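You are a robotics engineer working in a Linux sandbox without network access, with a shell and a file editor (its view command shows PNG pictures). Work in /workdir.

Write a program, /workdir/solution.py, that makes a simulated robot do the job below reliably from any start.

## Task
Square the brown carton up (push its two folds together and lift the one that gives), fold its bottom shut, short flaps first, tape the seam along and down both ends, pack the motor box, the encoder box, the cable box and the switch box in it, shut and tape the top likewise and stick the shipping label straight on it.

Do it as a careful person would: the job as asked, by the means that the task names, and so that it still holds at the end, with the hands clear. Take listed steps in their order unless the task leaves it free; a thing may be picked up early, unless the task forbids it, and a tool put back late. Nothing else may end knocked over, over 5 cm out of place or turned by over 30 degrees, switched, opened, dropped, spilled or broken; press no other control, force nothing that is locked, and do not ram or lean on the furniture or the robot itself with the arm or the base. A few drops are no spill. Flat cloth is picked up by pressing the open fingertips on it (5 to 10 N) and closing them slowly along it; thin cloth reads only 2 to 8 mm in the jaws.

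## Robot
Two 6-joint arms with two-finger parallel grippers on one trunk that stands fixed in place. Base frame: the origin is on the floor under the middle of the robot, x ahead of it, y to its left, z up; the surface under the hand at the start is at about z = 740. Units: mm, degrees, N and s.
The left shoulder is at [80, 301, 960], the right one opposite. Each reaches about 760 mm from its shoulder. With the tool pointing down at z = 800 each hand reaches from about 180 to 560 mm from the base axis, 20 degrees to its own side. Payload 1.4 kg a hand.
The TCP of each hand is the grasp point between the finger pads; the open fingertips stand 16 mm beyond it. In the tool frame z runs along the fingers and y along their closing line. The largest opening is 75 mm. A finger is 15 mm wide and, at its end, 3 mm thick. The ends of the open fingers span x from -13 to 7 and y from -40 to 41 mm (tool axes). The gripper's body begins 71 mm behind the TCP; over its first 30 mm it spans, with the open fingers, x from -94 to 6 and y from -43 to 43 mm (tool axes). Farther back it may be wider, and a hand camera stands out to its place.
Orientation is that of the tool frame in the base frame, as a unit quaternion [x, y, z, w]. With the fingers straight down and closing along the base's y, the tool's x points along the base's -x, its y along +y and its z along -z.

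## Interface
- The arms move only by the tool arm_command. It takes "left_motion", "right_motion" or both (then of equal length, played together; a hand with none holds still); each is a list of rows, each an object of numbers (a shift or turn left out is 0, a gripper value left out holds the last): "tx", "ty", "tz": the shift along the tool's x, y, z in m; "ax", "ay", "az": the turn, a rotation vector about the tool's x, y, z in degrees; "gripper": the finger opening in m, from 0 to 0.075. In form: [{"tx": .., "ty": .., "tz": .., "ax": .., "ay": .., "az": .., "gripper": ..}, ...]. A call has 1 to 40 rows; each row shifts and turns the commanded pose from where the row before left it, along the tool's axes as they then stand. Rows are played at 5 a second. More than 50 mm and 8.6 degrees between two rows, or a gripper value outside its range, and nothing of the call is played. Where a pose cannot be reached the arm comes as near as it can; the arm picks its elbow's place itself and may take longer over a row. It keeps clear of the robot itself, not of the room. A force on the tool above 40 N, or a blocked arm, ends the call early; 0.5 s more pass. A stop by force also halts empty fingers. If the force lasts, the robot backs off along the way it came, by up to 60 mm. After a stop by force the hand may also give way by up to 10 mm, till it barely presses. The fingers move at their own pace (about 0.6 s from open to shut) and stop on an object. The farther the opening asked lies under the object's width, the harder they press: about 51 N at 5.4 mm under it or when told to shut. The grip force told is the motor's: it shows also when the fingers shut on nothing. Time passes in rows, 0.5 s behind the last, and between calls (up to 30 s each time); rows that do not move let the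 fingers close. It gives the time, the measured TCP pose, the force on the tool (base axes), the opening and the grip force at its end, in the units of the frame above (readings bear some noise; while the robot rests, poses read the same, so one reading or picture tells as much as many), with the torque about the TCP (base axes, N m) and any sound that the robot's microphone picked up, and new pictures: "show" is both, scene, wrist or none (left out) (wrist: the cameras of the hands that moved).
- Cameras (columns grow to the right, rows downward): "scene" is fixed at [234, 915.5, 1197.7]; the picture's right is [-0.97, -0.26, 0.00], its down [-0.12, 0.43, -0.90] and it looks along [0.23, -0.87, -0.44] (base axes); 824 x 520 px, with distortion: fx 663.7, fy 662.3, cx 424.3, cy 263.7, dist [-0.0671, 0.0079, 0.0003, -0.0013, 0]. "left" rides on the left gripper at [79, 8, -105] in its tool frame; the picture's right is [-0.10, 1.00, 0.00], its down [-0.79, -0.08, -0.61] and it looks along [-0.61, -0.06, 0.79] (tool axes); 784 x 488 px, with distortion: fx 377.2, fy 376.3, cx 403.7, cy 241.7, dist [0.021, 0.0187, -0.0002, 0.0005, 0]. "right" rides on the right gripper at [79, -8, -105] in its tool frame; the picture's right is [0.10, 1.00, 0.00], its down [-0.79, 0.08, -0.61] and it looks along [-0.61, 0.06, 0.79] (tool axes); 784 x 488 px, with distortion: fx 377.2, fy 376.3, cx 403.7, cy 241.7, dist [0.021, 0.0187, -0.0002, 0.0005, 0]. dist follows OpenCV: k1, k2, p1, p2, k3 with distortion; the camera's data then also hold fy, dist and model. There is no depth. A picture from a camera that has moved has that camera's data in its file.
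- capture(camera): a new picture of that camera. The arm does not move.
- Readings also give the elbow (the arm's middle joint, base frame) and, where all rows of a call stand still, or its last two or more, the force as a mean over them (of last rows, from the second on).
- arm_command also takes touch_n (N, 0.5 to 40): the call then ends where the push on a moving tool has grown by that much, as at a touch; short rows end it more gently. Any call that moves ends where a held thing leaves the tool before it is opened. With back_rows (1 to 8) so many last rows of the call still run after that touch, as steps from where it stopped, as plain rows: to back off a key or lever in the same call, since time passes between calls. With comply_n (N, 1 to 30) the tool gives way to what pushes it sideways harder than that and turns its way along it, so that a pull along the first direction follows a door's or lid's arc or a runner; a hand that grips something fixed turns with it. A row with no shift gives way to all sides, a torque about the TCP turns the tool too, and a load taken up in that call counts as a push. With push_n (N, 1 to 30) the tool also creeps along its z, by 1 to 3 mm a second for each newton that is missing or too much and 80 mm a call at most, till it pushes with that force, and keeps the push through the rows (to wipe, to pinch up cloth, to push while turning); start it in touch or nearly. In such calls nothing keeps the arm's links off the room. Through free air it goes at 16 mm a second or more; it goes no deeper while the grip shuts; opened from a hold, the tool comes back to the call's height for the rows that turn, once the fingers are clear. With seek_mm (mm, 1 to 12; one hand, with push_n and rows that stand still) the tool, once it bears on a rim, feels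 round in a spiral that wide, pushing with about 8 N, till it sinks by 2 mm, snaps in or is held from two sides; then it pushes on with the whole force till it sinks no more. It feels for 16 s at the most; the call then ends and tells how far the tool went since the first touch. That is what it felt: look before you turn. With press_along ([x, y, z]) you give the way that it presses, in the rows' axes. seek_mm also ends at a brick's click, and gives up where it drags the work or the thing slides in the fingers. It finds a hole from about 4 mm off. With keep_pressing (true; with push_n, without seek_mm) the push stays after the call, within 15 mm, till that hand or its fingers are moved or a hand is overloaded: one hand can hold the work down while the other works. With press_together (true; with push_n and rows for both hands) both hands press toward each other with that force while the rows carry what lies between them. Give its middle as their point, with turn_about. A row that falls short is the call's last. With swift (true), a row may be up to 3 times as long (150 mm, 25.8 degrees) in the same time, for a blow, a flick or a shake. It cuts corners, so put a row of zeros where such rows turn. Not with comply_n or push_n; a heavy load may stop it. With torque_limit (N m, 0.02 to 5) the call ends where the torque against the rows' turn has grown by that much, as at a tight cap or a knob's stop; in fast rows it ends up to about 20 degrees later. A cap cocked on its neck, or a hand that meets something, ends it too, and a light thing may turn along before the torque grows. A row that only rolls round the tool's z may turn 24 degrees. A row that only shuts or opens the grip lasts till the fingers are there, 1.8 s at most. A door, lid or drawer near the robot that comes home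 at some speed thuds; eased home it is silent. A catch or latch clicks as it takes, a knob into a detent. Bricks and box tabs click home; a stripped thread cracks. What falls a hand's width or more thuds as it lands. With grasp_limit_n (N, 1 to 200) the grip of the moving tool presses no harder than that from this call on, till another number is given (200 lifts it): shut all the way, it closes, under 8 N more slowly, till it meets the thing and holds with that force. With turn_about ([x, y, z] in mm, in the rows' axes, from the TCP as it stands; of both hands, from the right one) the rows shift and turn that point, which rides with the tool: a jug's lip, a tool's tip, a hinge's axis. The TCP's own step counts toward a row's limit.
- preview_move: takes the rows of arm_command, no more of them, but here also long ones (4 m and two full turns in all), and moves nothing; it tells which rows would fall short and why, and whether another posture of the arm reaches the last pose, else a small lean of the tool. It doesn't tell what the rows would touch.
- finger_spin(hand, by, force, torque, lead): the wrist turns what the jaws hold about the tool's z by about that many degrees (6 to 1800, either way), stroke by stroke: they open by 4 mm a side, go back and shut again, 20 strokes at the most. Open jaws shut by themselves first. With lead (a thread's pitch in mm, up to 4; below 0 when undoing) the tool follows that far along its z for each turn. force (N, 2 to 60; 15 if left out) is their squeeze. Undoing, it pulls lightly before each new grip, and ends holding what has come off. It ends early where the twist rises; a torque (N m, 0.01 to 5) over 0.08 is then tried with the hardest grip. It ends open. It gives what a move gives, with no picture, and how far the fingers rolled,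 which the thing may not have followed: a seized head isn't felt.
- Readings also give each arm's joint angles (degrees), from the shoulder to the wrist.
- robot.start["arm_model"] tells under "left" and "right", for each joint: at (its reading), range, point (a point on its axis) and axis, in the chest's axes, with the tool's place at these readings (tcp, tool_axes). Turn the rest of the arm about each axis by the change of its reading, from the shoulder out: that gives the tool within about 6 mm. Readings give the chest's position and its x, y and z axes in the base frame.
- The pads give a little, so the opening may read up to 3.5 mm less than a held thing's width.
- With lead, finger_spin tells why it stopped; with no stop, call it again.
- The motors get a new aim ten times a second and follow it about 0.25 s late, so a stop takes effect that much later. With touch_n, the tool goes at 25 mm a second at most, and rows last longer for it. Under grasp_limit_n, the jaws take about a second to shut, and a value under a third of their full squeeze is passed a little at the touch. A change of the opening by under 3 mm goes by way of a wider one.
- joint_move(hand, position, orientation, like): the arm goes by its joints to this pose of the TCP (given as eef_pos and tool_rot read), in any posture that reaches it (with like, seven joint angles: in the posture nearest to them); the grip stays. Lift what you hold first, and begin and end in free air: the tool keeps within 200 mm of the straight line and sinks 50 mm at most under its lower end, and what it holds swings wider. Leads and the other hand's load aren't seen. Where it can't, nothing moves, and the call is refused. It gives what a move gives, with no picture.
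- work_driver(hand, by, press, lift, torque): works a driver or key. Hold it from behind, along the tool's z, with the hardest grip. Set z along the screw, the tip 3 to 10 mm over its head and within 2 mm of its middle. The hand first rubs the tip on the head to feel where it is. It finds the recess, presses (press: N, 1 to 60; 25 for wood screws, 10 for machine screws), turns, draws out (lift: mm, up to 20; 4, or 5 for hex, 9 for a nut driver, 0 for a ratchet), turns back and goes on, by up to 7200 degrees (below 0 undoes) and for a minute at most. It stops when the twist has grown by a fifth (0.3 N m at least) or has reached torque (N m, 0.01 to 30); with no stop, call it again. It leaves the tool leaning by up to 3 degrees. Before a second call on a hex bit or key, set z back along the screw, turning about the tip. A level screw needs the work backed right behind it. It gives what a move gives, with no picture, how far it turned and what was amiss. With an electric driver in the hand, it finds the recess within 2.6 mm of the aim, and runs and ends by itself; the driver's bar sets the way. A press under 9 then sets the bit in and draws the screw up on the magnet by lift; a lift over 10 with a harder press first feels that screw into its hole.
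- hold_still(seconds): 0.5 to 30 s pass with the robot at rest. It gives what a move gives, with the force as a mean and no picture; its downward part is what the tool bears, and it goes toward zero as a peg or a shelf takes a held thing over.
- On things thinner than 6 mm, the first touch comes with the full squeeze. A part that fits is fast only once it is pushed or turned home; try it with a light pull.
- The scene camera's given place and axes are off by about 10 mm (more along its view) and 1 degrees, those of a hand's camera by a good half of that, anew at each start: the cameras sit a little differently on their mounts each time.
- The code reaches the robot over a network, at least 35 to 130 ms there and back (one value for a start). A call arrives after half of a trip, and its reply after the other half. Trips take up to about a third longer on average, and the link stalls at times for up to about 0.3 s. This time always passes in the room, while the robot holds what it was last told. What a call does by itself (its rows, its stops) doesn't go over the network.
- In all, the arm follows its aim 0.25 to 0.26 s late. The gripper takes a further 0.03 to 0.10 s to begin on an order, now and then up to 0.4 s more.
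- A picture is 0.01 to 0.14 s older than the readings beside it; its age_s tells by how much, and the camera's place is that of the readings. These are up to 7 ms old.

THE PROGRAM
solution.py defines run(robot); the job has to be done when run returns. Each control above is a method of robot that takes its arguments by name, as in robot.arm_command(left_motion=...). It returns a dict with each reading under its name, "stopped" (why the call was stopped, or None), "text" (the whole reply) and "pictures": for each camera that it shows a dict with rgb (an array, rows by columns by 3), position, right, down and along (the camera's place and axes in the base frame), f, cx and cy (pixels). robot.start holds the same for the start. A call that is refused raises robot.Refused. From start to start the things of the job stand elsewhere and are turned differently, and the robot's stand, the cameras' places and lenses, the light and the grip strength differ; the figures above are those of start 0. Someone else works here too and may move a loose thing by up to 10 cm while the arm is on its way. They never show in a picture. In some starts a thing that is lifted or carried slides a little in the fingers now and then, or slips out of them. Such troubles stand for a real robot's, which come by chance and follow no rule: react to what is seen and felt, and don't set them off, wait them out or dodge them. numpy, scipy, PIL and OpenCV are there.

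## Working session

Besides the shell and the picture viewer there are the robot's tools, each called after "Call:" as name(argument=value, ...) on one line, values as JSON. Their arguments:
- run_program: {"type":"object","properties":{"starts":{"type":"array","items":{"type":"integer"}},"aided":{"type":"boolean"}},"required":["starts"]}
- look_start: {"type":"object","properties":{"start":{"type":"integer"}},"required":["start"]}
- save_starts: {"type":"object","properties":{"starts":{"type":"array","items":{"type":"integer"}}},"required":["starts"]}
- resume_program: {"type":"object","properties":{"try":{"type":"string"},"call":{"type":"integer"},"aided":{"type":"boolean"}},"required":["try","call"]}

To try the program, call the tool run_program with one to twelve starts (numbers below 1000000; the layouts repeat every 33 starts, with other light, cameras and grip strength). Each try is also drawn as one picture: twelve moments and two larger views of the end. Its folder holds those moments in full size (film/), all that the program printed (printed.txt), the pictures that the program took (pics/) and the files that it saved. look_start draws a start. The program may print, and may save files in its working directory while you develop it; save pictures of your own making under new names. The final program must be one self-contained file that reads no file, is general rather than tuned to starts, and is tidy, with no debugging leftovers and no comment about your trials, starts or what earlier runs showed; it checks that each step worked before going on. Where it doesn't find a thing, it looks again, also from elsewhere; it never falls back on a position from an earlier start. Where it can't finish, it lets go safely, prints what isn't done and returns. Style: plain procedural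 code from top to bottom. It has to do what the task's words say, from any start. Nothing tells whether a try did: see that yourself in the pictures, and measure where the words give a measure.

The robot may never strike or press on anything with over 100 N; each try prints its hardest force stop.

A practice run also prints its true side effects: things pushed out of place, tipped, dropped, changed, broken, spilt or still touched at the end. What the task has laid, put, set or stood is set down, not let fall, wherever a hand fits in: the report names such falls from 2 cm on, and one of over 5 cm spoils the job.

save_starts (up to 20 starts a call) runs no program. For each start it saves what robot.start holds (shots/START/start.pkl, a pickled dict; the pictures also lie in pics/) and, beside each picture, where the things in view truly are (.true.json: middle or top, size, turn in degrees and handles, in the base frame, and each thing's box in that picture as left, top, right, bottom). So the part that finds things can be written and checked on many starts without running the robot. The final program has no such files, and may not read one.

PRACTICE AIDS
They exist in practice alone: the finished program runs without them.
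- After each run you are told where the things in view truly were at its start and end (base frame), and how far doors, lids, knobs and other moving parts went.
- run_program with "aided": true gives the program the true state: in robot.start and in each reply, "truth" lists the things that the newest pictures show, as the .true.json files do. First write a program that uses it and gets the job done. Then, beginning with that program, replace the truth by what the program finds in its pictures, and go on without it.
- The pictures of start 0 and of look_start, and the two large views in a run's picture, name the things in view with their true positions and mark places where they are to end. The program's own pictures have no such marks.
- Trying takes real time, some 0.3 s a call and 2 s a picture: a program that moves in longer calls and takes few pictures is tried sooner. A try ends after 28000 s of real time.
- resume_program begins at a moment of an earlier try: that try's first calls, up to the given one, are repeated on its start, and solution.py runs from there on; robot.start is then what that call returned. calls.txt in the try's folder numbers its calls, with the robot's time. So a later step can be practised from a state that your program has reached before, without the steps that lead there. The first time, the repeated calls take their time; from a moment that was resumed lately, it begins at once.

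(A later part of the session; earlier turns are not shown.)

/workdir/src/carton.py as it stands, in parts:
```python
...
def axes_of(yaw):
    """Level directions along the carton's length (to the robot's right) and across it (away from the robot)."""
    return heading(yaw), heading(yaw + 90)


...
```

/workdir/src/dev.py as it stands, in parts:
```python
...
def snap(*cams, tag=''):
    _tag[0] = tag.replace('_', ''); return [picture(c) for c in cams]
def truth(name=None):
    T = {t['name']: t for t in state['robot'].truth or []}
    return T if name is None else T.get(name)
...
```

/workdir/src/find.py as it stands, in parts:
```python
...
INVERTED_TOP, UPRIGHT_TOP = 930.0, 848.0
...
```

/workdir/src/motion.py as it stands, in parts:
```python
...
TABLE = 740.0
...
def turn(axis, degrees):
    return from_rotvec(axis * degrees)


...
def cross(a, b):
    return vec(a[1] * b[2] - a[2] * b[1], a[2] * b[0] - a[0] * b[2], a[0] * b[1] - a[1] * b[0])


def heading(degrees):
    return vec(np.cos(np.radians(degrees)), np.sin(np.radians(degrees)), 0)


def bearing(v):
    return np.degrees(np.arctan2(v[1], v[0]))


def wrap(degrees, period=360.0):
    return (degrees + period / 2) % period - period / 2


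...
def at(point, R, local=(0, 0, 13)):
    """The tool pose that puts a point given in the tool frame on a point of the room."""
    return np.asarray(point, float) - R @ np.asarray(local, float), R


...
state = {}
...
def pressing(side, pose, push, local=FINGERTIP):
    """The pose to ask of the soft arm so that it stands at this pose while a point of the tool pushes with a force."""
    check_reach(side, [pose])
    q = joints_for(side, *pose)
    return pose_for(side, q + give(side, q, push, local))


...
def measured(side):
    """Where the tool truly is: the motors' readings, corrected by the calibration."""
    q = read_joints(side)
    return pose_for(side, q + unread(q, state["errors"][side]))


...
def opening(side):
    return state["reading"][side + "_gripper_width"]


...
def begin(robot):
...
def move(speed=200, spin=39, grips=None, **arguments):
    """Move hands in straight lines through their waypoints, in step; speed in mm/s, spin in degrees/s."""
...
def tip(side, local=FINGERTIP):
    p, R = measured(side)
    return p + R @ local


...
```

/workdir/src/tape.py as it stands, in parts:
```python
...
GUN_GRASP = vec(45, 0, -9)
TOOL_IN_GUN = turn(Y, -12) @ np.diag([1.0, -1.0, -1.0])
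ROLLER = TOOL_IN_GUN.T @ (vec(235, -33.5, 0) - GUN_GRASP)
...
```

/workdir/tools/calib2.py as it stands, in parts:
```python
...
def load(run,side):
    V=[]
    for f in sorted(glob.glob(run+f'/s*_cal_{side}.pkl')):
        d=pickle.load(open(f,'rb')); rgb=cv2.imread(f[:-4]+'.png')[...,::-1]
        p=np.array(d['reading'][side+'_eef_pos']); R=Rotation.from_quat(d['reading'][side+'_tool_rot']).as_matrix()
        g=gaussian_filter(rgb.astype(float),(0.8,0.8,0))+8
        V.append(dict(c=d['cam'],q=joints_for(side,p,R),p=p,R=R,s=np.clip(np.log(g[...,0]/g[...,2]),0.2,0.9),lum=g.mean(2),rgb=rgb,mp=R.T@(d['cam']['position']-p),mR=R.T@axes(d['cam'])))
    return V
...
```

View /tmp/m.png

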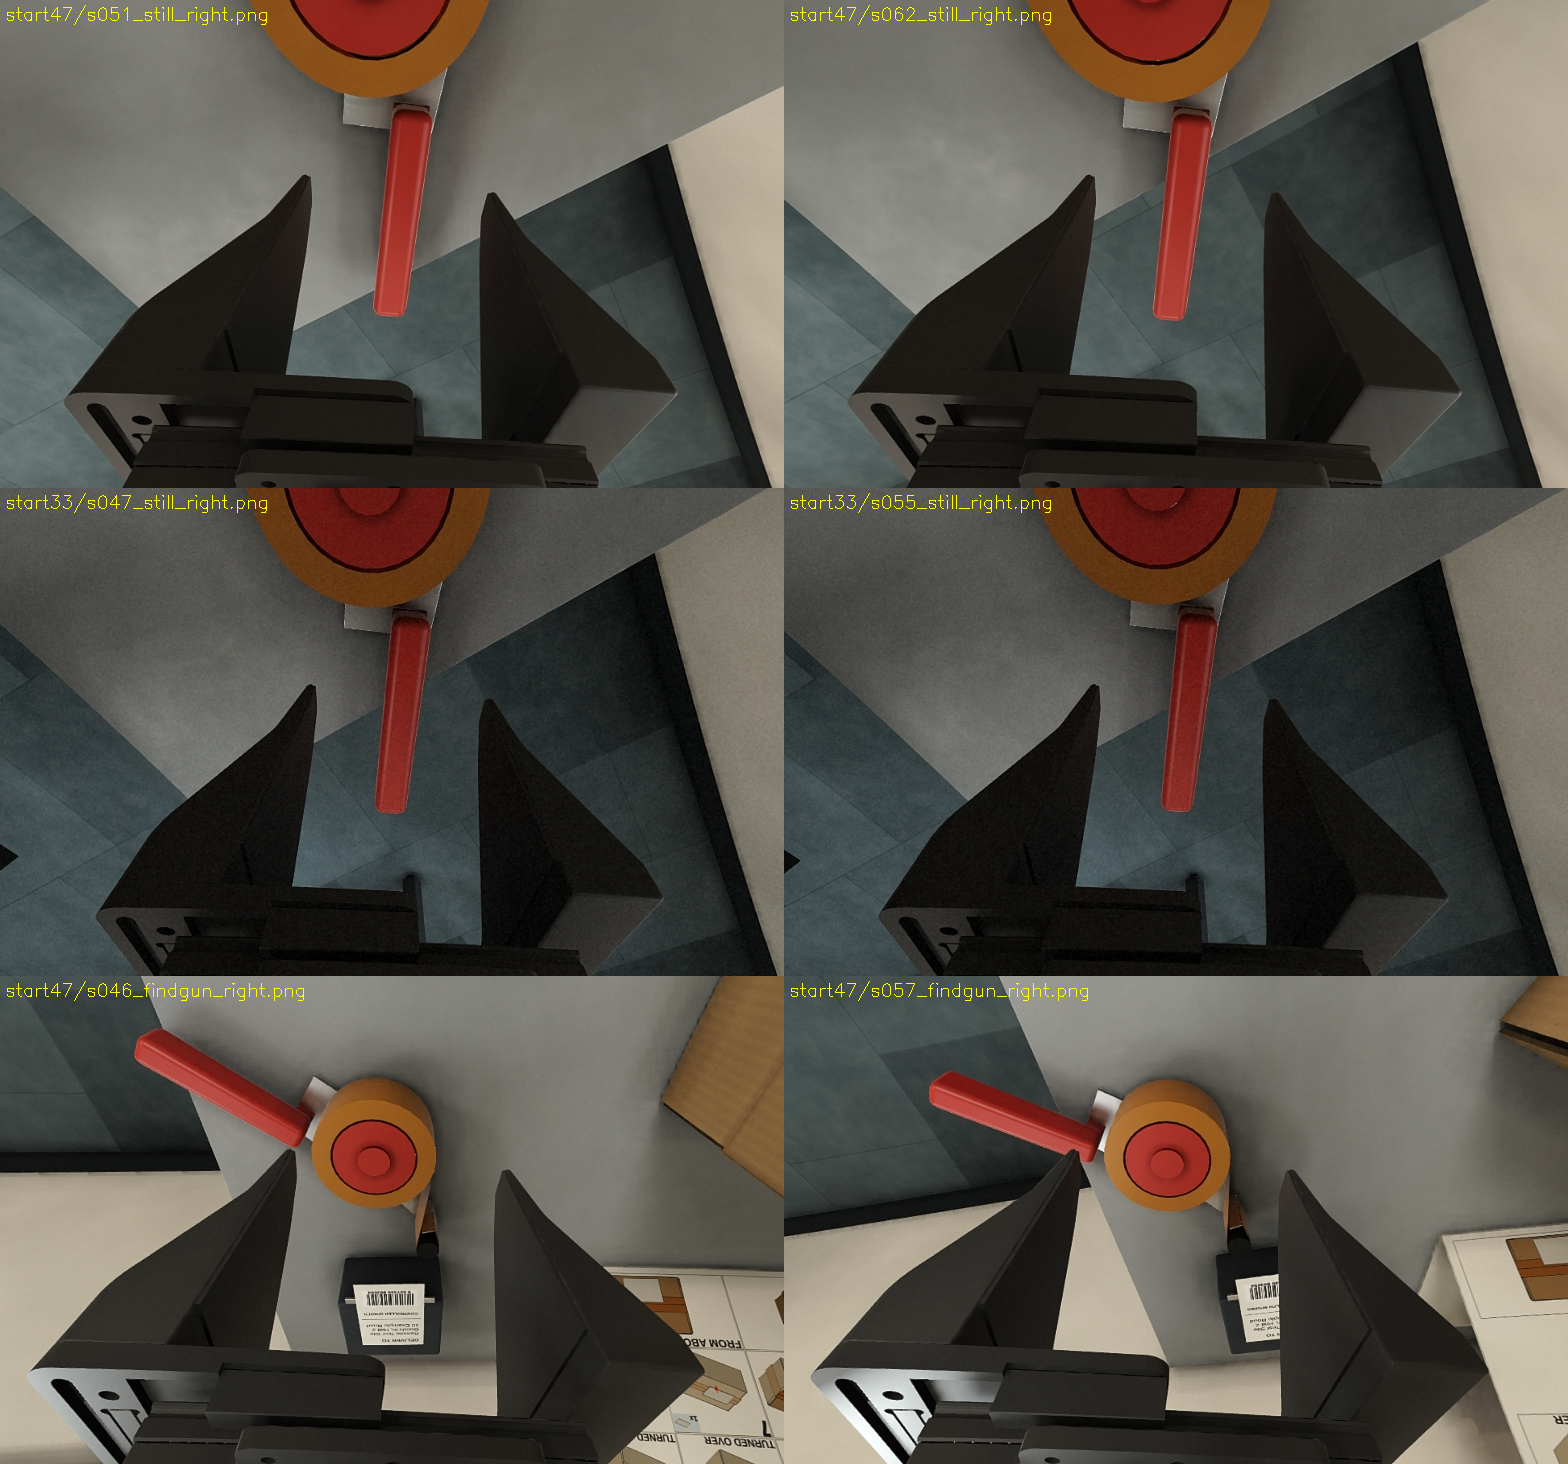

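```bash
cd /workdir; cat /tmp/t1.py; python3 - <<'E'
import pickle,glob
for f in sorted(glob.glob('runs/107_start47/s063*.pkl')+glob.glob('runs/107_start33/s056*.pkl')+glob.glob('runs/107_start33/s048*.pkl')+glob.glob('runs/107_start41/*tapeover*.pkl')[:1]):
    d=pickle.load(open(f,'rb'))
    print(f)
    for t in d['truth']:
        if 'tape' in t['name'] or 'gun' in t['name']: print('  ',t)
E
ls runs/107_start41 | grep -i tape; ls exp | tr '\n' ' '
```

```text
import pickle,sys,os
os.chdir('/workdir')
src=''.join(open(f'src/{n}.py').read() for n in 'motion vision find carton tape boxes label job'.split())
exec(src)
np.set_printoptions(precision=1,suppress=True,linewidth=200)
def states(run):
    o={}
    with open(f'runs/{run}/states.pkl','rb') as f:
        while True:
            try: r=pickle.load(f); o[r[0]]=r
            except EOFError: break
    return o
runs/107_start33/s048_tapewall_scene.pkl
   {'name': 'red tape gun', 'centre': [229.0, 108.0, 993.0], 'size': [307.0, 125.0, 58.0], 'yaw': -37.0, 'tilt': 88, 'foot_top_z': [848.0, 1139.0], 'handles': [[162.0, 158.0, 1038.0]]}
runs/107_start33/s056_trouble_scene.pkl
   {'name': 'red tape gun', 'centre': [557.0, -107.0, 1042.0], 'size': [307.0, 125.0, 58.0], 'yaw': -39.0, 'tilt': 90, 'foot_top_z': [885.0, 1199.0], 'handles': [[538.0, -93.0, 1134.0]]}
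runs/107_start47/s063_trouble_scene.pkl
   {'name': 'red tape gun', 'centre': [558.0, -120.0, 1017.0], 'size': [307.0, 125.0, 58.0], 'yaw': -92.0, 'tilt': 86, 'foot_top_z': [859.0, 1175.0], 'handles': [[544.0, -102.0, 1109.0]]}
s056_tapewall_scene.pkl
s056_tapewall_scene.png
s098_tapewall_scene.pkl
s098_tapewall_scene.png
cut.py e1.py e10.py e11.py e12.py e13.py e14.py e15.py e16.py e17.py e18.py e19.py e2.py e20.py e21.py e22.py e23.py e24.py e25.py e26.py e27.py e28.py e29.py e3.py e30.py e31.py e32.py e33.py e34.py e4.py e5.py e6.py e7.py e8.py e9.py gun.py p1.py p10.py p11.py p12.py p13.py p14.py p15.py p16.py p17.py p18.py p19.py p2.py p20.py p21.py p22.py p23.py p3.py p4.py p5.py p6.py p7.py p8.py p9.py q1.py q2.py q3.py s0.py 
```

```bash
cd /workdir; cat exp/q1.py; cat > /tmp/g1.py <<'E'
exec(open('/tmp/t1.py').read())
import glob
for f in sorted(glob.glob('runs/10[2-7]_*/s*_tape*_scene.pkl')+glob.glob('runs/10[2-7]_*/s*_trouble_scene.pkl')):
    d=pickle.load(open(f,'rb')); T={t['name']:t for t in d['truth']}
    g,c=T.get('red tape gun'),T.get('brown carton')
    if not g or not c or g['centre'][2]<850: continue
    state.update(d['state']); state['reading']=d['reading']
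    p,R=measured('right'); G=R@TOOL_IN_GUN.T
    o=p-G@GUN_GRASP
    cy=wrap(c['yaw']+35,180)-35
    print(f[5:45], 'true yaw',g['yaw'],'tilt',g['tilt'],'| read yaw %.1f tilt %.1f'%(bearing(G[:,0]),np.degrees(np.arccos(G[2,2]))),'| axis yaw %.1f'%(bearing(G[:,2])),'carton',cy,'est %.1f'%state['carton'][1],'handle err',(np.array(g['handles'][0])-o)@G, 'centre', (np.array(g['centre'])-o)@G)
E
python3 /tmp/g1.py
```

```text
SHOW = ('trouble', 'far80', 'tape_wall', 'label_free')
102_start35/s050_tapewall_scene.pkl true yaw -36.0 tilt 90 | read yaw -36.9 tilt 89.1 | axis yaw -126.2 carton -33.0 est -33.8 handle err [ -8.4 -10.1  -3.8] centre [85.   8.4 -5.4]
102_start35/s083_tapewall_scene.pkl true yaw -38.0 tilt 89 | read yaw -39.1 tilt 88.8 | axis yaw -128.2 carton -35.0 est -35.5 handle err [-6.7 -8.3 -6.8] centre [87.   9.2 -8.9]
102_start50/s058_tapewall_scene.pkl true yaw -35.0 tilt 91 | read yaw -36.6 tilt 89.5 | axis yaw -126.2 carton -33.0 est -34.1 handle err [-4.8 -7.9  7.6] centre [88.6 10.1  5.5]
102_start50/s111_tapewall_scene.pkl true yaw -36.0 tilt 91 | read yaw -39.0 tilt 88.8 | axis yaw -128.1 carton -36.0 est -35.8 handle err [-3.9 -5.7  4.7] centre [89.2 11.1  1.3]
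102_start52/s056_tapewall_scene.pkl true yaw -34.0 tilt 90 | read yaw -36.0 tilt 88.9 | axis yaw -125.2 carton -33.0 est -33.2 handle err [-8.6 -8.9  1.3] centre [84.4 10.2 -1.1]
102_start52/s095_tapewall_scene.pkl true yaw -36.0 tilt 89 | read yaw -38.2 tilt 88.0 | axis yaw -126.7 carton -34.0 est -34.4 handle err [-5.2 -7.2  3.1] centre [87.5 11.2  0.5]
102_start58/s052_tapewall_scene.pkl true yaw -35.0 tilt 89 | read yaw -35.0 tilt 89.2 | axis yaw -124.5 carton -32.0 est -31.8 handle err [-11.   -3.7  -6.9] centre [82.3 14.8 -7.8]
102_start58/s087_tapewall_scene.pkl true yaw -32.0 tilt 92 | read yaw -37.4 tilt 89.6 | axis yaw -127.2 carton -35.0 est -34.8 handle err [-6.5 -3.2 -2. ] centre [85.8 16.8 -9.5]
102_start58/s097_tapewall_scene.pkl true yaw -38.0 tilt 89 | read yaw -38.1 tilt 88.7 | axis yaw -127.1 carton -35.0 est -34.7 handle err [-9.6 -4.2 -6.6] centre [82.9 13.7 -6.5]
102_start62/s052_tapewall_scene.pkl true yaw -32.0 tilt 90 | read yaw -33.8 tilt 88.9 | axis yaw -123.0 carton -30.0 est -30.9 handle err [ 1.8 -5.3 -1.4] centre [94.9 12.3 -3.6]
102_start62/s087_tapewall_scene.pkl true yaw -36.0 tilt 90 | read yaw -37.6 tilt 89.4 | axis yaw -127.2 carton -35.0 est -35.3 handle err [ 2.4 -3.8 -3.2] centre [95.6 13.5 -4.9]
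104_start38/s054_tapewall_scene.pkl true yaw -33.0 tilt 91 | read yaw -35.7 tilt 89.6 | axis yaw -125.3 carton -32.0 est -33.3 handle err [ 1.1 -9.4  5.7] centre [93.8  8.6  1.8]
104_start38/s087_tapewall_scene.pkl true yaw -35.0 tilt 91 | read yaw -37.1 tilt 89.8 | axis yaw -127.0 carton -35.0 est -35.1 handle err [-1.8 -8.7  2.8] centre [91.4  9.7  1.1]
104_start40/s055_tapewall_scene.pkl true yaw -29.0 tilt 93 | read yaw -36.7 tilt 89.0 | axis yaw -125.9 carton -33.0 est -33.8 handle err [-6.9 -6.5  3. ] centre [85.8 10.7 -7.1]
104_start40/s065_tapewall_scene.pkl true yaw -36.0 tilt 90 | read yaw -38.6 tilt 88.9 | axis yaw -127.8 carton -33.0 est -35.2 handle err [-5.9 -6.3  3.8] centre [88.  10.5  0.2]
104_start41/s059_tapewall_scene.pkl true yaw -27.0 tilt 93 | read yaw -35.5 tilt 88.8 | axis yaw -124.7 carton -32.0 est -32.7 handle err [-1.4 -8.6  5.4] centre [90.8  9.9 -6.6]
104_start41/s076_tapewall_scene.pkl true yaw -39.0 tilt 89 | read yaw -40.0 tilt 88.7 | axis yaw -129.0 carton -35.0 est -37.2 handle err [-4.  -7.8  1.9] centre [89.3  9.2  0.6]
104_start41/s084_tapewall_scene.pkl true yaw -40.0 tilt 89 | read yaw -40.9 tilt 88.6 | axis yaw -129.8 carton -36.0 est -37.1 handle err [-1.4 -9.   1.9] centre [92.5  9.   0.8]
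104_start42/s050_tapewall_scene.pkl true yaw -35.0 tilt 88 | read yaw -35.1 tilt 88.3 | axis yaw -123.9 carton -31.0 est -30.8 handle err [-7.7 -4.4 -5.4] centre [85.1 13.9 -6.3]
104_start42/s086_tapewall_scene.pkl true yaw -44.0 tilt 86 | read yaw -41.1 tilt 87.7 | axis yaw -129.7 carton -35.0 est -35.0 handle err [ 7.3  0.9 -6.7] centre [99.8 20.9 -2.6]
104_start42/s094_tapewall_scene.pkl true yaw -39.0 tilt 88 | read yaw -39.2 tilt 87.8 | axis yaw -127.6 carton -35.0 est -35.0 handle err [-5.1 -3.6 -3.6] centre [88.6 14.5 -4.7]
104_start44/s048_tapewall_scene.pkl true yaw -33.0 tilt 90 | read yaw -34.8 tilt 89.3 | axis yaw -124.3 carton -31.0 est -31.8 handle err [-6.8 -7.3 -2.3] centre [86.5 10.2 -4.8]
104_start44/s084_trouble_scene.pkl true yaw -40.0 tilt 89 | read yaw -45.2 tilt 88.3 | axis yaw -124.5 carton -34.0 est -33.7 handle err [-3.5 -2.9 -2.3] centre [88.7 16.2 -3.8]
104_start44/s091_tapewall_scene.pkl true yaw -36.0 tilt 89 | read yaw -37.3 tilt 88.7 | axis yaw -126.4 carton -34.0 est -34.0 handle err [-4.7 -7.6 -3.4] centre [88.6 10.4 -5. ]
104_start46/s057_tapewall_scene.pkl true yaw -33.0 tilt 91 | read yaw -36.7 tilt 90.0 | axis yaw -126.7 carton -33.0 est -33.7 handle err [-1.6 -8.7  2.9] centre [91.4  8.3 -1.3]
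104_start47/s052_tapewall_scene.pkl true yaw -28.0 tilt 92 | read yaw -36.2 tilt 88.5 | axis yaw -125.0 carton -32.0 est -33.2 handle err [-4.8 -7.7  4.3] centre [88.1 10.4 -6.2]
104_start48/s050_tapewall_scene.pkl true yaw -37.0 tilt 89 | read yaw -37.4 tilt 89.2 | axis yaw -126.8 carton -33.0 est -34.2 handle err [-5.4 -5.9 -2.3] centre [87.7 11.9 -2.8]
104_start48/s090_tapewall_scene.pkl true yaw -39.0 tilt 89 | read yaw -38.6 tilt 89.2 | axis yaw -128.0 carton -35.0 est -35.3 handle err [-4.7 -6.1 -2.2] centre [88.8 11.4 -3.1]
104_start51/s052_trouble_scene.pkl true yaw -36.0 tilt 90 | read yaw -38.0 tilt 89.2 | axis yaw -123.9 carton -33.0 est -33.4 handle err [-2.3 -2.   0.4] centre [90.5 16.   0.3]
104_start51/s059_trouble_scene.pkl true yaw -35.0 tilt 90 | read yaw -34.6 tilt 90.4 | axis yaw -125.0 carton -34.0 est -35.1 handle err [-1.6 -8.1 -0.8] centre [91.2 10.4  0.2]
104_start51/s066_trouble_scene.pkl true yaw -35.0 tilt 89 | read yaw -34.9 tilt 90.3 | axis yaw -125.2 carton -34.0 est -35.1 handle err [-2.2 -8.4 -0.8] centre [91.6 10.1 -1.3]
104_start51/s073_trouble_scene.pkl true yaw -44.0 tilt 88 | read yaw -45.3 tilt 88.3 | axis yaw -126.1 carton -34.0 est -34.8 handle err [-3.8 -1.8  2.4] centre [89.3 17.7  1.9]
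104_start53/s052_tapewall_scene.pkl true yaw -35.0 tilt 89 | read yaw -36.6 tilt 89.1 | axis yaw -125.9 carton -33.0 est -33.7 handle err [-8.3 -9.7  1.1] centre [85.7  8.6 -0.1]
104_start53/s094_tapewall_scene.pkl true yaw -37.0 tilt 89 | read yaw -38.2 tilt 89.4 | axis yaw -127.8 carton -36.0 est -35.0 handle err [-5.6 -8.9  1.4] centre [88.   9.   0.4]
104_start54/s053_trouble_scene.pkl true yaw -16.0 tilt 94 | read yaw -40.7 tilt 88.7 | axis yaw -123.8 carton -33.0 est -33.4 handle err [-4.9 -2.7  1.7] centre [88.8 15.6 -5.6]
104_start54/s060_trouble_scene.pkl true yaw 12.0 tilt 104 | read yaw -45.7 tilt 88.7 | axis yaw -128.7 carton -36.0 est -37.8 handle err [-1.3 -3.4 -6.8] centre [ 88.3  16.4 -31.1]
104_start54/s069_trouble_scene.pkl true yaw -55.0 tilt 86 | read yaw -68.6 tilt 80.4 | axis yaw -135.2 carton -43.0 est -34.4 handle err [ 3.3 -2.1  4.8] centre [95.2 20.2 -2.8]
104_start54/s078_trouble_scene.pkl true yaw -44.0 tilt 88 | read yaw -43.2 tilt 88.7 | axis yaw -126.3 carton -36.0 est -35.4 handle err [-3.3 -3.1 -0.7] centre [89.9 16.1 -0.7]
104_start55/s052_tapewall_scene.pkl true yaw -34.0 tilt 90 | read yaw -35.2 tilt 89.1 | axis yaw -124.5 carton -31.0 est -32.0 handle err [ -3.4 -11.6   0.8] centre [89.7  6.8 -1.4]
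104_start55/s093_tapewall_scene.pkl true yaw -34.0 tilt 89 | read yaw -35.7 tilt 88.9 | axis yaw -124.8 carton -33.0 est -32.7 handle err [ -2.9 -10.3  -0.6] centre [91.1  8.4 -2.7]
107_start33/s048_tapewall_scene.pkl true yaw -37.0 tilt 88 | read yaw -36.9 tilt 88.1 | axis yaw -125.4 carton -32.0 est -32.3 handle err [-4.7 -5.9 -7.1] centre [88.5 12.  -6.6]
107_start33/s049_trouble_scene.pkl true yaw -36.0 tilt 89 | read yaw -32.5 tilt 89.9 | axis yaw -122.3 carton -32.0 est -32.3 handle err [-0.1 -7.1 -7.2] centre [93.  12.3 -5.9]
107_start33/s056_trouble_scene.pkl true yaw -39.0 tilt 90 | read yaw -22.9 tilt 90.6 | axis yaw -124.7 carton -32.0 est -33.3 handle err [ 2.8  1.1 -1.1] centre [95.9 19.8  0.6]
107_start37/s053_tapewall_scene.pkl true yaw -37.0 tilt 89 | read yaw -36.4 tilt 88.9 | axis yaw -125.5 carton -32.0 est -32.8 handle err [-6.1 -8.1 -6.9] centre [87.  10.3 -6.9]
107_start37/s092_tapewall_scene.pkl true yaw -39.0 tilt 89 | read yaw -39.2 tilt 88.8 | axis yaw -128.1 carton -36.0 est -36.0 handle err [ 1.1 -6.6 -7.6] centre [94.9 10.7 -7.2]
107_start41/s056_tapewall_scene.pkl true yaw -36.0 tilt 89 | read yaw -36.8 tilt 88.9 | axis yaw -125.8 carton -33.0 est -33.7 handle err [-1.1 -8.3  1.3] centre [92.1  9.5  0.1]
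107_start41/s098_tapewall_scene.pkl true yaw -37.0 tilt 89 | read yaw -38.3 tilt 88.4 | axis yaw -126.9 carton -35.0 est -35.2 handle err [-0.3 -7.3  0.9] centre [94.   9.3 -1. ]
107_start47/s063_trouble_scene.pkl true yaw -92.0 tilt 86 | read yaw -91.7 tilt 86.7 | axis yaw -127.1 carton -32.0 est -32.3 handle err [ 0.8 -0.2  0.7] centre [93.8 18.1  1.4]
107_start47/s072_trouble_scene.pkl true yaw -139.0 tilt 88 | read yaw -136.6 tilt 87.7 | axis yaw -124.4 carton -35.0 est -33.0 handle err [3.2 0.1 2.4] centre [96.1 18.2  2.5]
107_start47/s081_trouble_scene.pkl true yaw -86.0 tilt 86 | read yaw -84.8 tilt 86.7 | axis yaw -127.1 carton -32.0 est -32.4 handle err [ 3.1 -0.1  2.9] centre [96.4 17.6  4.3]
107_start52/s052_tapewall_scene.pkl true yaw -36.0 tilt 89 | read yaw -37.4 tilt 88.1 | axis yaw -125.8 carton -32.0 est -33.2 handle err [-5.6 -9.8  3.1] centre [88.2  8.8  1.5]
107_start52/s087_tapewall_scene.pkl true yaw -37.0 tilt 89 | read yaw -39.0 tilt 87.7 | axis yaw -127.1 carton -35.0 est -35.1 handle err [-4.1 -8.3  3.5] centre [89.6 10.   1.2]
107_start56/s052_tapewall_scene.pkl true yaw -37.0 tilt 88 | read yaw -36.9 tilt 88.4 | axis yaw -125.5 carton -33.0 est -32.9 handle err [ 0.3 -6.5 -3.2] centre [93.6  9.9 -3.1]
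107_start59/s050_tapewall_scene.pkl true yaw -38.0 tilt 87 | read yaw -37.6 tilt 88.0 | axis yaw -125.9 carton -32.0 est -33.5 handle err [-2.4 -1.5 -3.9] centre [91.9 14.7 -3.7]
107_start59/s089_tapewall_scene.pkl true yaw -36.0 tilt 89 | read yaw -40.0 tilt 87.4 | axis yaw -127.9 carton -36.0 est -35.8 handle err [ 0.  -1.  -1.8] centre [93.4 14.  -6.6]
107_start61/s054_tapewall_scene.pkl true yaw -36.0 tilt 90 | read yaw -38.4 tilt 88.5 | axis yaw -127.1 carton -33.0 est -34.5 handle err [-2.1 -8.7  4. ] centre [91.1  8.7  0.6]
107_start61/s089_tapewall_scene.pkl true yaw -39.0 tilt 88 | read yaw -40.3 tilt 87.7 | axis yaw -128.4 carton -36.0 est -36.3 handle err [-1.3 -7.5  0.7] centre [92.  10.6 -0.7]
107_start63/s057_tapewall_scene.pkl true yaw -36.0 tilt 89 | read yaw -37.1 tilt 88.6 | axis yaw -125.9 carton -33.0 est -33.7 handle err [ -3.3 -10.9   0.1] centre [90.9  6.8 -0.6]
107_start63/s093_tapewall_scene.pkl true yaw -40.0 tilt 88 | read yaw -39.6 tilt 88.6 | axis yaw -128.3 carton -36.0 est -35.9 handle err [-5.4 -9.7 -0.3] centre [87.8  8.3  0.4]
107_start64/s052_tapewall_scene.pkl true yaw -37.0 tilt 89 | read yaw -37.5 tilt 88.3 | axis yaw -126.1 carton -33.0 est -33.9 handle err [-5.6 -5.4 -2.2] centre [88.2 11.9 -3.4]
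107_start64/s085_tapewall_scene.pkl true yaw -37.0 tilt 89 | read yaw -39.6 tilt 88.0 | axis yaw -127.9 carton -36.0 est -36.1 handle err [-0.9 -5.2 -0.4] centre [92.7 12.2 -3.2]
107_start65/s054_tapewall_scene.pkl true yaw -36.0 tilt 89 | read yaw -36.7 tilt 87.9 | axis yaw -125.0 carton -32.0 est -32.7 handle err [-7.1 -8.1 -5.6] centre [85.6  9.6 -6.4]
107_start65/s091_tapewall_scene.pkl true yaw -39.0 tilt 88 | read yaw -39.6 tilt 87.8 | axis yaw -127.8 carton -35.0 est -35.3 handle err [-5.1 -7.7 -5.9] centre [88.3 10.1 -6.4]
```

```bash
cd /workdir; cat tools/build.sh; cat > exp/r1.py <<'E'
def rp(middle, yaw, top, along, height, lean, forward=0.0, down=0.0, dyaw=0.0, dtilt=0.0, dv=0.0):
    t, a = -heading(yaw), np.radians(lean)
    x, y = -np.cos(a) * Z - np.sin(a) * t, np.sin(a) * Z - np.cos(a) * t
    R = turn(Z, dyaw) @ turn(t, dtilt) @ np.column_stack([x, y, cross(x, y)]) @ TOOL_IN_GUN
    spot = middle + along * t + (top + height - TABLE) * Z + dv * heading(yaw + 90)
    return pressing("right", at(spot, R, ROLLER), forward * t - down * Z, ROLLER)
def trial(push=9.5, lean=0, z0=-62, **k):
    (middle, yaw), top = state["carton"], INVERTED_TOP
    u, v = axes_of(yaw); out = []
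    def roll(*p, speed=50):
        state["heard"] = ""
        move(speed=speed, right=rp(middle, yaw, top, *p, **k))
        spot = tip("right", ROLLER); G = measured("right")[1] @ TOOL_IN_GUN.T
        out.append(f"[s{(middle - spot) @ u:.0f} z{spot[2]-top:.0f} v{(spot-middle)@v:.0f} ay{wrap(bearing(G[:,2])+90-yaw):.1f} ti{np.degrees(np.arcsin(G[2,2])):.1f} le{np.degrees(np.arcsin(G[2,1])):.1f} w{opening('right')} {state['heard']}]")
        return (middle - spot) @ u, spot[2] - top
    _, h = roll(-170, z0, lean, speed=130)
    wall, _ = roll(-136, 2 * z0 - h, lean, push, speed=70)
    roll(wall, z0 + 32, lean, push, -0.5)
    ok = 'rip' in state['heard']
    snap('scene', tag='t'); g = truth('red tape gun'); c = truth('brown carton')
    roll(wall - 12, z0 + 28, lean, speed=100)
    if ok: roll(-260, z0 + 70, lean, speed=130)
    print(push, lean, z0, k, 'RIP' if ok else 'no', *out, g and (g['yaw'], g['tilt'], g['centre'], g['handles']), c and c['yaw'])
def run(robot):
    begin(robot)
    for k in (dict(), dict(dyaw=3), dict(dyaw=-3), dict(lean=8), dict(lean=-6), dict(dv=55), dict(dv=-55), dict(dyaw=6), dict(dtilt=4), dict(dtilt=-4), dict()):
        try: trial(**k)
        except Failed as e: print(k, e)
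E
tools/build.sh exp/r1.py
```

```text
#!/bin/bash
# build.sh [extra files]  -> dev build ; build.sh final -> production build
cd /workdir; S="src/motion.py src/vision.py src/find.py src/carton.py src/tape.py src/boxes.py src/label.py src/job.py"
if [ "$1" = final ]; then cat $S | grep -vE '^\s*dev(_[a-z]+)?\(' > solution.py; else cat $S src/dev.py "$@" > solution.py; fi; python3 -m py_compile solution.py
```

Call:
resume_program(try="107_start33", call=232, aided=true)

```text
start 33: the program ran to its end; ended at 483 s after 55 calls; force stops 0; side effects: spares carton front bottom is still touched; tape gun is still touched; picture: runs/108_start33/film.png
truly, at the start (base frame, mm): motor box middle [312.0, 371.0, 760.0], turned -100.0 degrees; brown carton inside top [439.0, 161.0, 828.0], turned -117.0 degrees; encoder box middle [396.0, 385.0, 757.0], turned -99.0 degrees; cable box middle [511.0, 357.0, 754.0], turned -138.0 degrees; switch box middle [596.0, 461.0, 755.0], turned -160.0 degrees; shipping label middle [706.0, -357.0, 815.0], turned -86.0 degrees; brown carton back bottom flap middle [319.0, 31.0, 752.0], turned to 0.0 degrees (shut 90.0, open 0.0); brown carton right bottom flap middle [307.0, -2.0, 745.0], turned to -0.0 degrees (shut 90.0, open 0.0); brown carton back wall middle [403.0, -11.0, 752.0], turned to 178.0 degrees (shut 90.0, open 0.0); brown carton right wall middle [387.0, -43.0, 745.0], turned to 2.0 degrees (shut 90.0, open 0.0); brown carton front bottom flap middle [395.0, 183.0, 742.0], turned to 0.0 degrees (shut 90.0, open 0.0); brown carton right top flap middle [467.0, -83.0, 745.0], turned to -0.0 degrees (shut 90.0, open 0.0); brown carton back top flap middle [487.0, -53.0, 752.0], turned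 to 0.0 degrees (shut 90.0, open 0.0); blue shorts middle [26.0, 643.0, 766.0], its own corners (two of the hem, then the upper outer ends) [[76.0, 628.0, 741.0], [-6.0, 598.0, 741.0], [-17.0, 655.0, 761.0], [-9.0, 674.0, 741.0]], the middle of its top edge [-56.0, 623.0, 759.0], 28% lying open; brown carton left bottom flap middle [415.0, 213.0, 749.0], turned to 0.0 degrees (shut 90.0, open 0.0); tennis ball middle [454.0, 564.0, 777.0], turned -91.0 degrees
truly, at the end (base frame, mm): brown carton middle [370.0, -72.0, 876.0], turned -32.0 degrees; motor box middle [312.0, 371.0, 760.0], turned -100.0 degrees; brown carton inside top [416.0, 2.0, 920.0], turned -32.0 degrees; encoder box middle [396.0, 385.0, 757.0], turned -99.0 degrees; cable box middle [511.0, 357.0, 754.0], turned -138.0 degrees; switch box middle [596.0, 461.0, 755.0], turned -160.0 degrees; shipping label middle [706.0, -357.0, 815.0], turned -86.0 degrees; brown carton left bottom flap middle [350.0, 42.0, 918.0], turned to 95.7 degrees (shut 90.0, open 0.0); brown carton left wall middle [314.0, 66.0, 876.0], turned to 88.7 degrees (shut 90.0, open 0.0); brown carton front bottom flap middle [393.0, -35.0, 926.0], turned to 90.5 degrees (shut 90.0, open 0.0); red tape gun middle [562.0, -109.0, 1023.0], turned -56.0 degrees; brown carton back bottom flap middle [442.0, 37.0, 927.0], turned to 89.4 degrees (shut 90.0, open 0.0); brown carton back wall middle [465.0, 74.0, 875.0], turned to 91.3 degrees (shut 90.0, open 0.0); brown carton left top flap middle [314.0, 65.0, 786.0], turned to 0.5 degrees (shut 90.0, open 0.0); brown carton right bottom flap middle [485.0, -40.0, 920.0], turned to 93.0 degrees (shut 90.0, open 0.0); brown carton front top flap middle [367.0, -76.0, 782.0],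 turned to -7.1 degrees (shut 90.0, open 0.0)
truly, parts that move: brown carton back bottom flap turns from 90 (shut) to 0 (open) degrees: 0 at the start, 0 to 90.4 on the way, 89.4 at the end; brown carton right bottom flap turns from 90 (shut) to 0 (open) degrees: -0 at the start, -0 to 155.9 on the way, 93 at the end; brown carton back wall turns from 90 (shut) to 0 (open) degrees: 178 at the start, 45 to 178 on the way, 91.3 at the end; brown carton right wall turns from 90 (shut) to 0 (open) degrees: 2 at the start, 2 to 135 on the way, 88.7 at the end; brown carton front bottom flap turns from 90 (shut) to 0 (open) degrees: 0 at the start, 0 to 90.5 on the way, 90.5 at the end; brown carton right top flap turns from 90 (shut) to 0 (open) degrees: -0 at the start, -0 to -0 on the way, 0 at the end; brown carton back top flap turns from 90 (shut) to 0 (open) degrees: 0 at the start, -1.5 to 11.1 on the way, 10.4 at the end; brown carton left bottom flap turns from 90 (shut) to 0 (open) degrees: 0 at the start, 0 to 154.3 on the way, 95.7 at the end
 ] [s-139 z-35 v-1 ay1.4 ti0.3 le1.1 w21.8 ] (-68.0, 88, [558.0, -107.0, 1033.0], [[541.0, -93.0, 1125.0]]) -32.0
9.5 0 -62 {'dyaw': -3} no [s-168 z-61 v-2 ay-3.0 ti0.2 le-0.3 w21.8 ] [s-119 z-66 v-5 ay-0.7 ti0.5 le-3.1 w22.9 ] [s-116 z-38 v-4 ay-2.4 ti0.6 le-1.2 w23.3 ] [s-141 z-33 v-1 ay-3.9 ti-0.2 le1.4 w21.8 ] (-57.0, 88, [554.0, -108.0, 1035.0], [[536.0, -92.0, 1127.0]]) -32.0
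9.5 8 -62 {} no [s-168 z-61 v-0 ay-0.1 ti-0.0 le7.6 w21.8 ] [s-121 z-69 v-8 ay1.6 ti1.1 le4.8 w22.6 ] [s-119 z-39 v-5 ay0.0 ti0.8 le6.5 w22.9 ] [s-140 z-33 v-0 ay-0.7 ti0.1 le9.2 w21.8 ] (-41.0, 89, [540.0, -96.0, 1038.0], [[512.0, -75.0, 1127.0]]) -32.0
9.5 -6 -62 {} no [s-169 z-62 v-1 ay-0.2 ti0.0 le-6.1 w21.8 ] [s-122 z-63 v-7 ay1.6 ti0.6 le-8.7 w22.6 ] [s-119 z-38 v-5 ay0.2 ti0.6 le-7.2 w22.9 ] [s-141 z-36 v-2 ay-0.8 ti0.2 le-5.0 w21.8 ] (172.0, 89, [568.0, -116.0, 1025.0], [[558.0, -107.0, 1119.0]]) -32.0
9.5 0 -62 {'dv': 55} no [s-166 z-61 v52 ay0.0 ti0.1 le-0.9 w21.8 ] [s-122 z-67 v47 ay1.9 ti0.7 le-2.8 w22.6 ] [s-118 z-40 v49 ay0.3 ti1.1 le-1.4 w22.9 ] [s-142 z-32 v53 ay-0.8 ti-0.1 le1.3 w21.8 ] (-51.0, 89, [587.0, -62.0, 1021.0], [[569.0, -48.0, 1113.0]]) -32.0
9.5 0 -62 {'dv': -55} no [s-168 z-65 v-57 ay-0.3 ti0.6 le-0.8 w21.8 ] [s-121 z-62 v-60 ay1.2 ti0.6 le-2.6 w22.6 ] [s-118 z-37 v-59 ay0.1 ti0.8 le-1.4 w22.9 ] [s-141 z-35 v-58 ay-1.1 ti0.2 le1.1 w21.8 ] (-42.0, 89, [527.0, -153.0, 1025.0], [[508.0, -140.0, 1117.0]]) -32.0
9.5 0 -62 {'dyaw': 6} no [s-170 z-62 v-2 ay5.7 ti0.2 le-0.0 w21.8 ] [s-121 z-63 v-7 ay8.1 ti0.2 le-2.6 w22.9 ] [s-120 z-39 v-6 ay5.6 ti0.9 le-1.3 w22.9 ] [s-142 z-35 v-3 ay4.7 ti0.5 le0.9 w21.8 ] (-54.0, 88, [560.0, -105.0, 1021.0], [[541.0, -92.0, 1113.0]]) -32.0
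9.5 0 -62 {'dtilt': 4} no [s-166 z-63 v-0 ay0.3 ti3.9 le-0.4 w21.8 ] [s-121 z-62 v-6 ay2.6 ti4.3 le-2.9 w22.6 ] [s-118 z-38 v-4 ay0.6 ti4.7 le-1.0 w22.9 ] [s-140 z-33 v0 ay-0.9 ti3.8 le1.2 w21.8 ] (-88.0, 84, [561.0, -101.0, 1021.0], [[546.0, -80.0, 1113.0]]) -32.0
9.5 0 -62 {'dtilt': -4} no [s-168 z-60 v-1 ay-0.3 ti-3.9 le-0.3 w21.8 ] [s-121 z-68 v-7 ay2.2 ti-3.5 le-2.4 w22.6 ] [s-117 z-39 v-6 ay0.3 ti-2.9 le-1.2 w22.9 ] [s-140 z-35 v-2 ay-1.0 ti-3.8 le1.0 w21.8 ] (-6.0, 92, [551.0, -116.0, 1019.0], [[529.0, -106.0, 1111.0]]) -32.0
9.5 0 -62 {} no [s-165 z-63 v-1 ay0.3 ti-0.0 le-0.6 w21.8 ] [s-122 z-64 v-6 ay1.9 ti0.5 le-2.4 w22.6 ] [s-119 z-39 v-4 ay0.5 ti0.7 le-1.1 w22.9 ] [s-141 z-34 v-2 ay-0.8 ti0.2 le1.1 w21.8 ] (-54.0, 88, [557.0, -108.0, 1019.0], [[538.0, -93.0, 1111.0]]) -32.0
```

```bash
cd /workdir; head -c 900 runs/108_start33/printed.txt; ls runs/108_start33 runs/108_start33/film; python3 - <<'E'
import cv2,numpy as np
fs=['runs/107_start33/s048_tapewall_scene.png','runs/107_start33/s049_trouble_scene.png','runs/108_start33/s001_t_scene.png','runs/107_start33/s050_findcarton_left.png','runs/107_start33/s051_findcarton_right.png','runs/107_start33/s058_findcarton_right.png']
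ims=[]
for f in fs:
    im=cv2.imread(f)
    im=cv2.resize(im[0:330,250:650],(600,495),interpolation=cv2.INTER_CUBIC) if 'scene' in f else cv2.resize(im[0:330,200:600],(600,495),interpolation=cv2.INTER_CUBIC)
    cv2.putText(im,f[9:],(5,20),0,0.6,(0,255,255),1); ims.append(im)
cv2.imwrite('/tmp/m.png',np.vstack([np.hstack(ims[i:i+3]) for i in (0,3)]))
E
```

```text
9.5 0 -62 {} no [s-168 z-66 v-4 ay0.1 ti0.7 le-0.9 w21.8 ] [s-118 z-59 v-7 ay2.0 ti0.7 le-3.3 w22.9 ] [s-117 z-39 v-5 ay-0.5 ti0.9 le-1.7 w23.3 ] [s-140 z-36 v-2 ay-1.3 ti0.3 le1.3 w21.8 ] (-57.0, 88, [556.0, -107.0, 1035.0], [[538.0, -92.0, 1128.0]]) -32.0
9.5 0 -62 {'dyaw': 3} no [s-167 z-64 v-4 ay2.7 ti0.4 le-0.7 w21.8 ] [s-120 z-64 v-9 ay5.0 ti0.6 le-3.3 w22.9 ] [s-119 z-40 v-7 ay1.9 ti1.4 le-1.8 w22.9 ] [s-139 z-35 v-1 ay1.4 ti0.3 le1.1 w21.8 ] (-68.0, 88, [558.0, -107.0, 1033.0], [[541.0, -93.0, 1125.0]]) -32.0
9.5 0 -62 {'dyaw': -3} no [s-168 z-61 v-2 ay-3.0 ti0.2 le-0.3 w21.8 ] [s-119 z-66 v-5 ay-0.7 ti0.5 le-3.1 w22.9 ] [s-116 z-38 v-4 ay-2.4 ti0.6 le-1.2 w23.3 ] [s-141 z-33 v-1 ay-3.9 ti-0.2 le1.4 w21.8 ] (-57.0, 88, [554.0, -108.0, 1035.0], [[536.0, -92.0, 1127.0]]) -32.0
9.5 8 -62 {} no [s-168 z-61 v-0 ay-0.1 ti-0.0 le7.6 w21.8 ] [s-121 z-69 v-8 ay1.6 ti1.1 le4.8 w22.6 ] [s-1runs/108_start33:
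calls.txt
film
film.png
log.txt
pics
printed.txt
s001_t_scene.pkl
s001_t_scene.png
s002_t_scene.pkl
s002_t_scene.png
s003_t_scene.pkl
s003_t_scene.png
s004_t_scene.pkl
s004_t_scene.png
s005_t_scene.pkl
s005_t_scene.png
s006_t_scene.pkl
s006_t_scene.png
s007_t_scene.pkl
s007_t_scene.png
s008_t_scene.pkl
s008_t_scene.png
s009_t_scene.pkl
s009_t_scene.png
s010_t_scene.pkl
s010_t_scene.png
s011_t_scene.pkl
s011_t_scene.png
solution.py
states.pkl

runs/108_start33/film:
00_0s.png
01_25s.png
02_59s.png
03_94s.png
04_139s.png
05_175s.png
06_245s.png
07_305s.png
08_414s.png
09_441s.png
10_475s.png
11_483s.png
```

View /tmp/m.png

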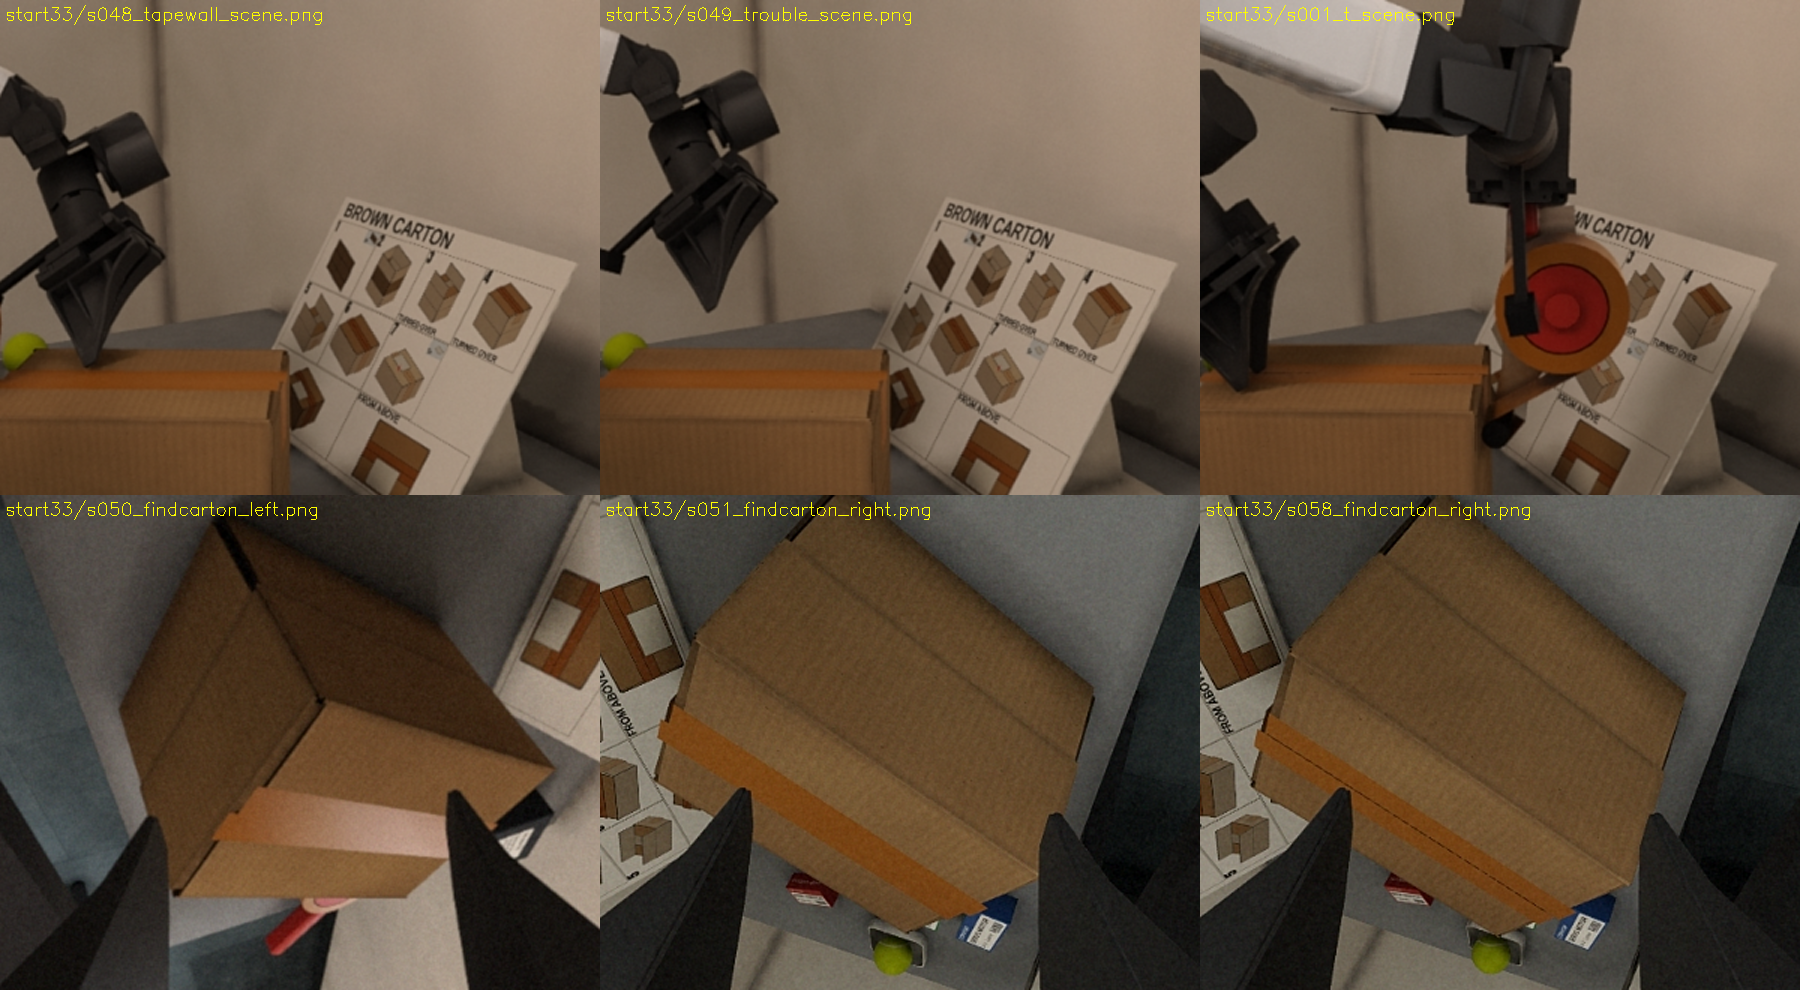

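```bash
cd /workdir; python3 - <<'E'
import cv2,numpy as np
fs=['runs/108_start33/s001_t_scene.png','runs/108_start33/s004_t_scene.png','runs/108_start33/s005_t_scene.png']
ims=[]
for f in fs:
    im=cv2.imread(f)
    im=cv2.resize(im[190:330,400:520],(600,700),interpolation=cv2.INTER_CUBIC)
    im=np.clip((im/255.)**0.6*255,0,255).astype(np.uint8)
    cv2.putText(im,f[9:],(5,20),0,0.6,(0,255,255),1); ims.append(im)
cv2.imwrite('/tmp/m.png',np.hstack(ims))
E
```

```text
(no output)
```

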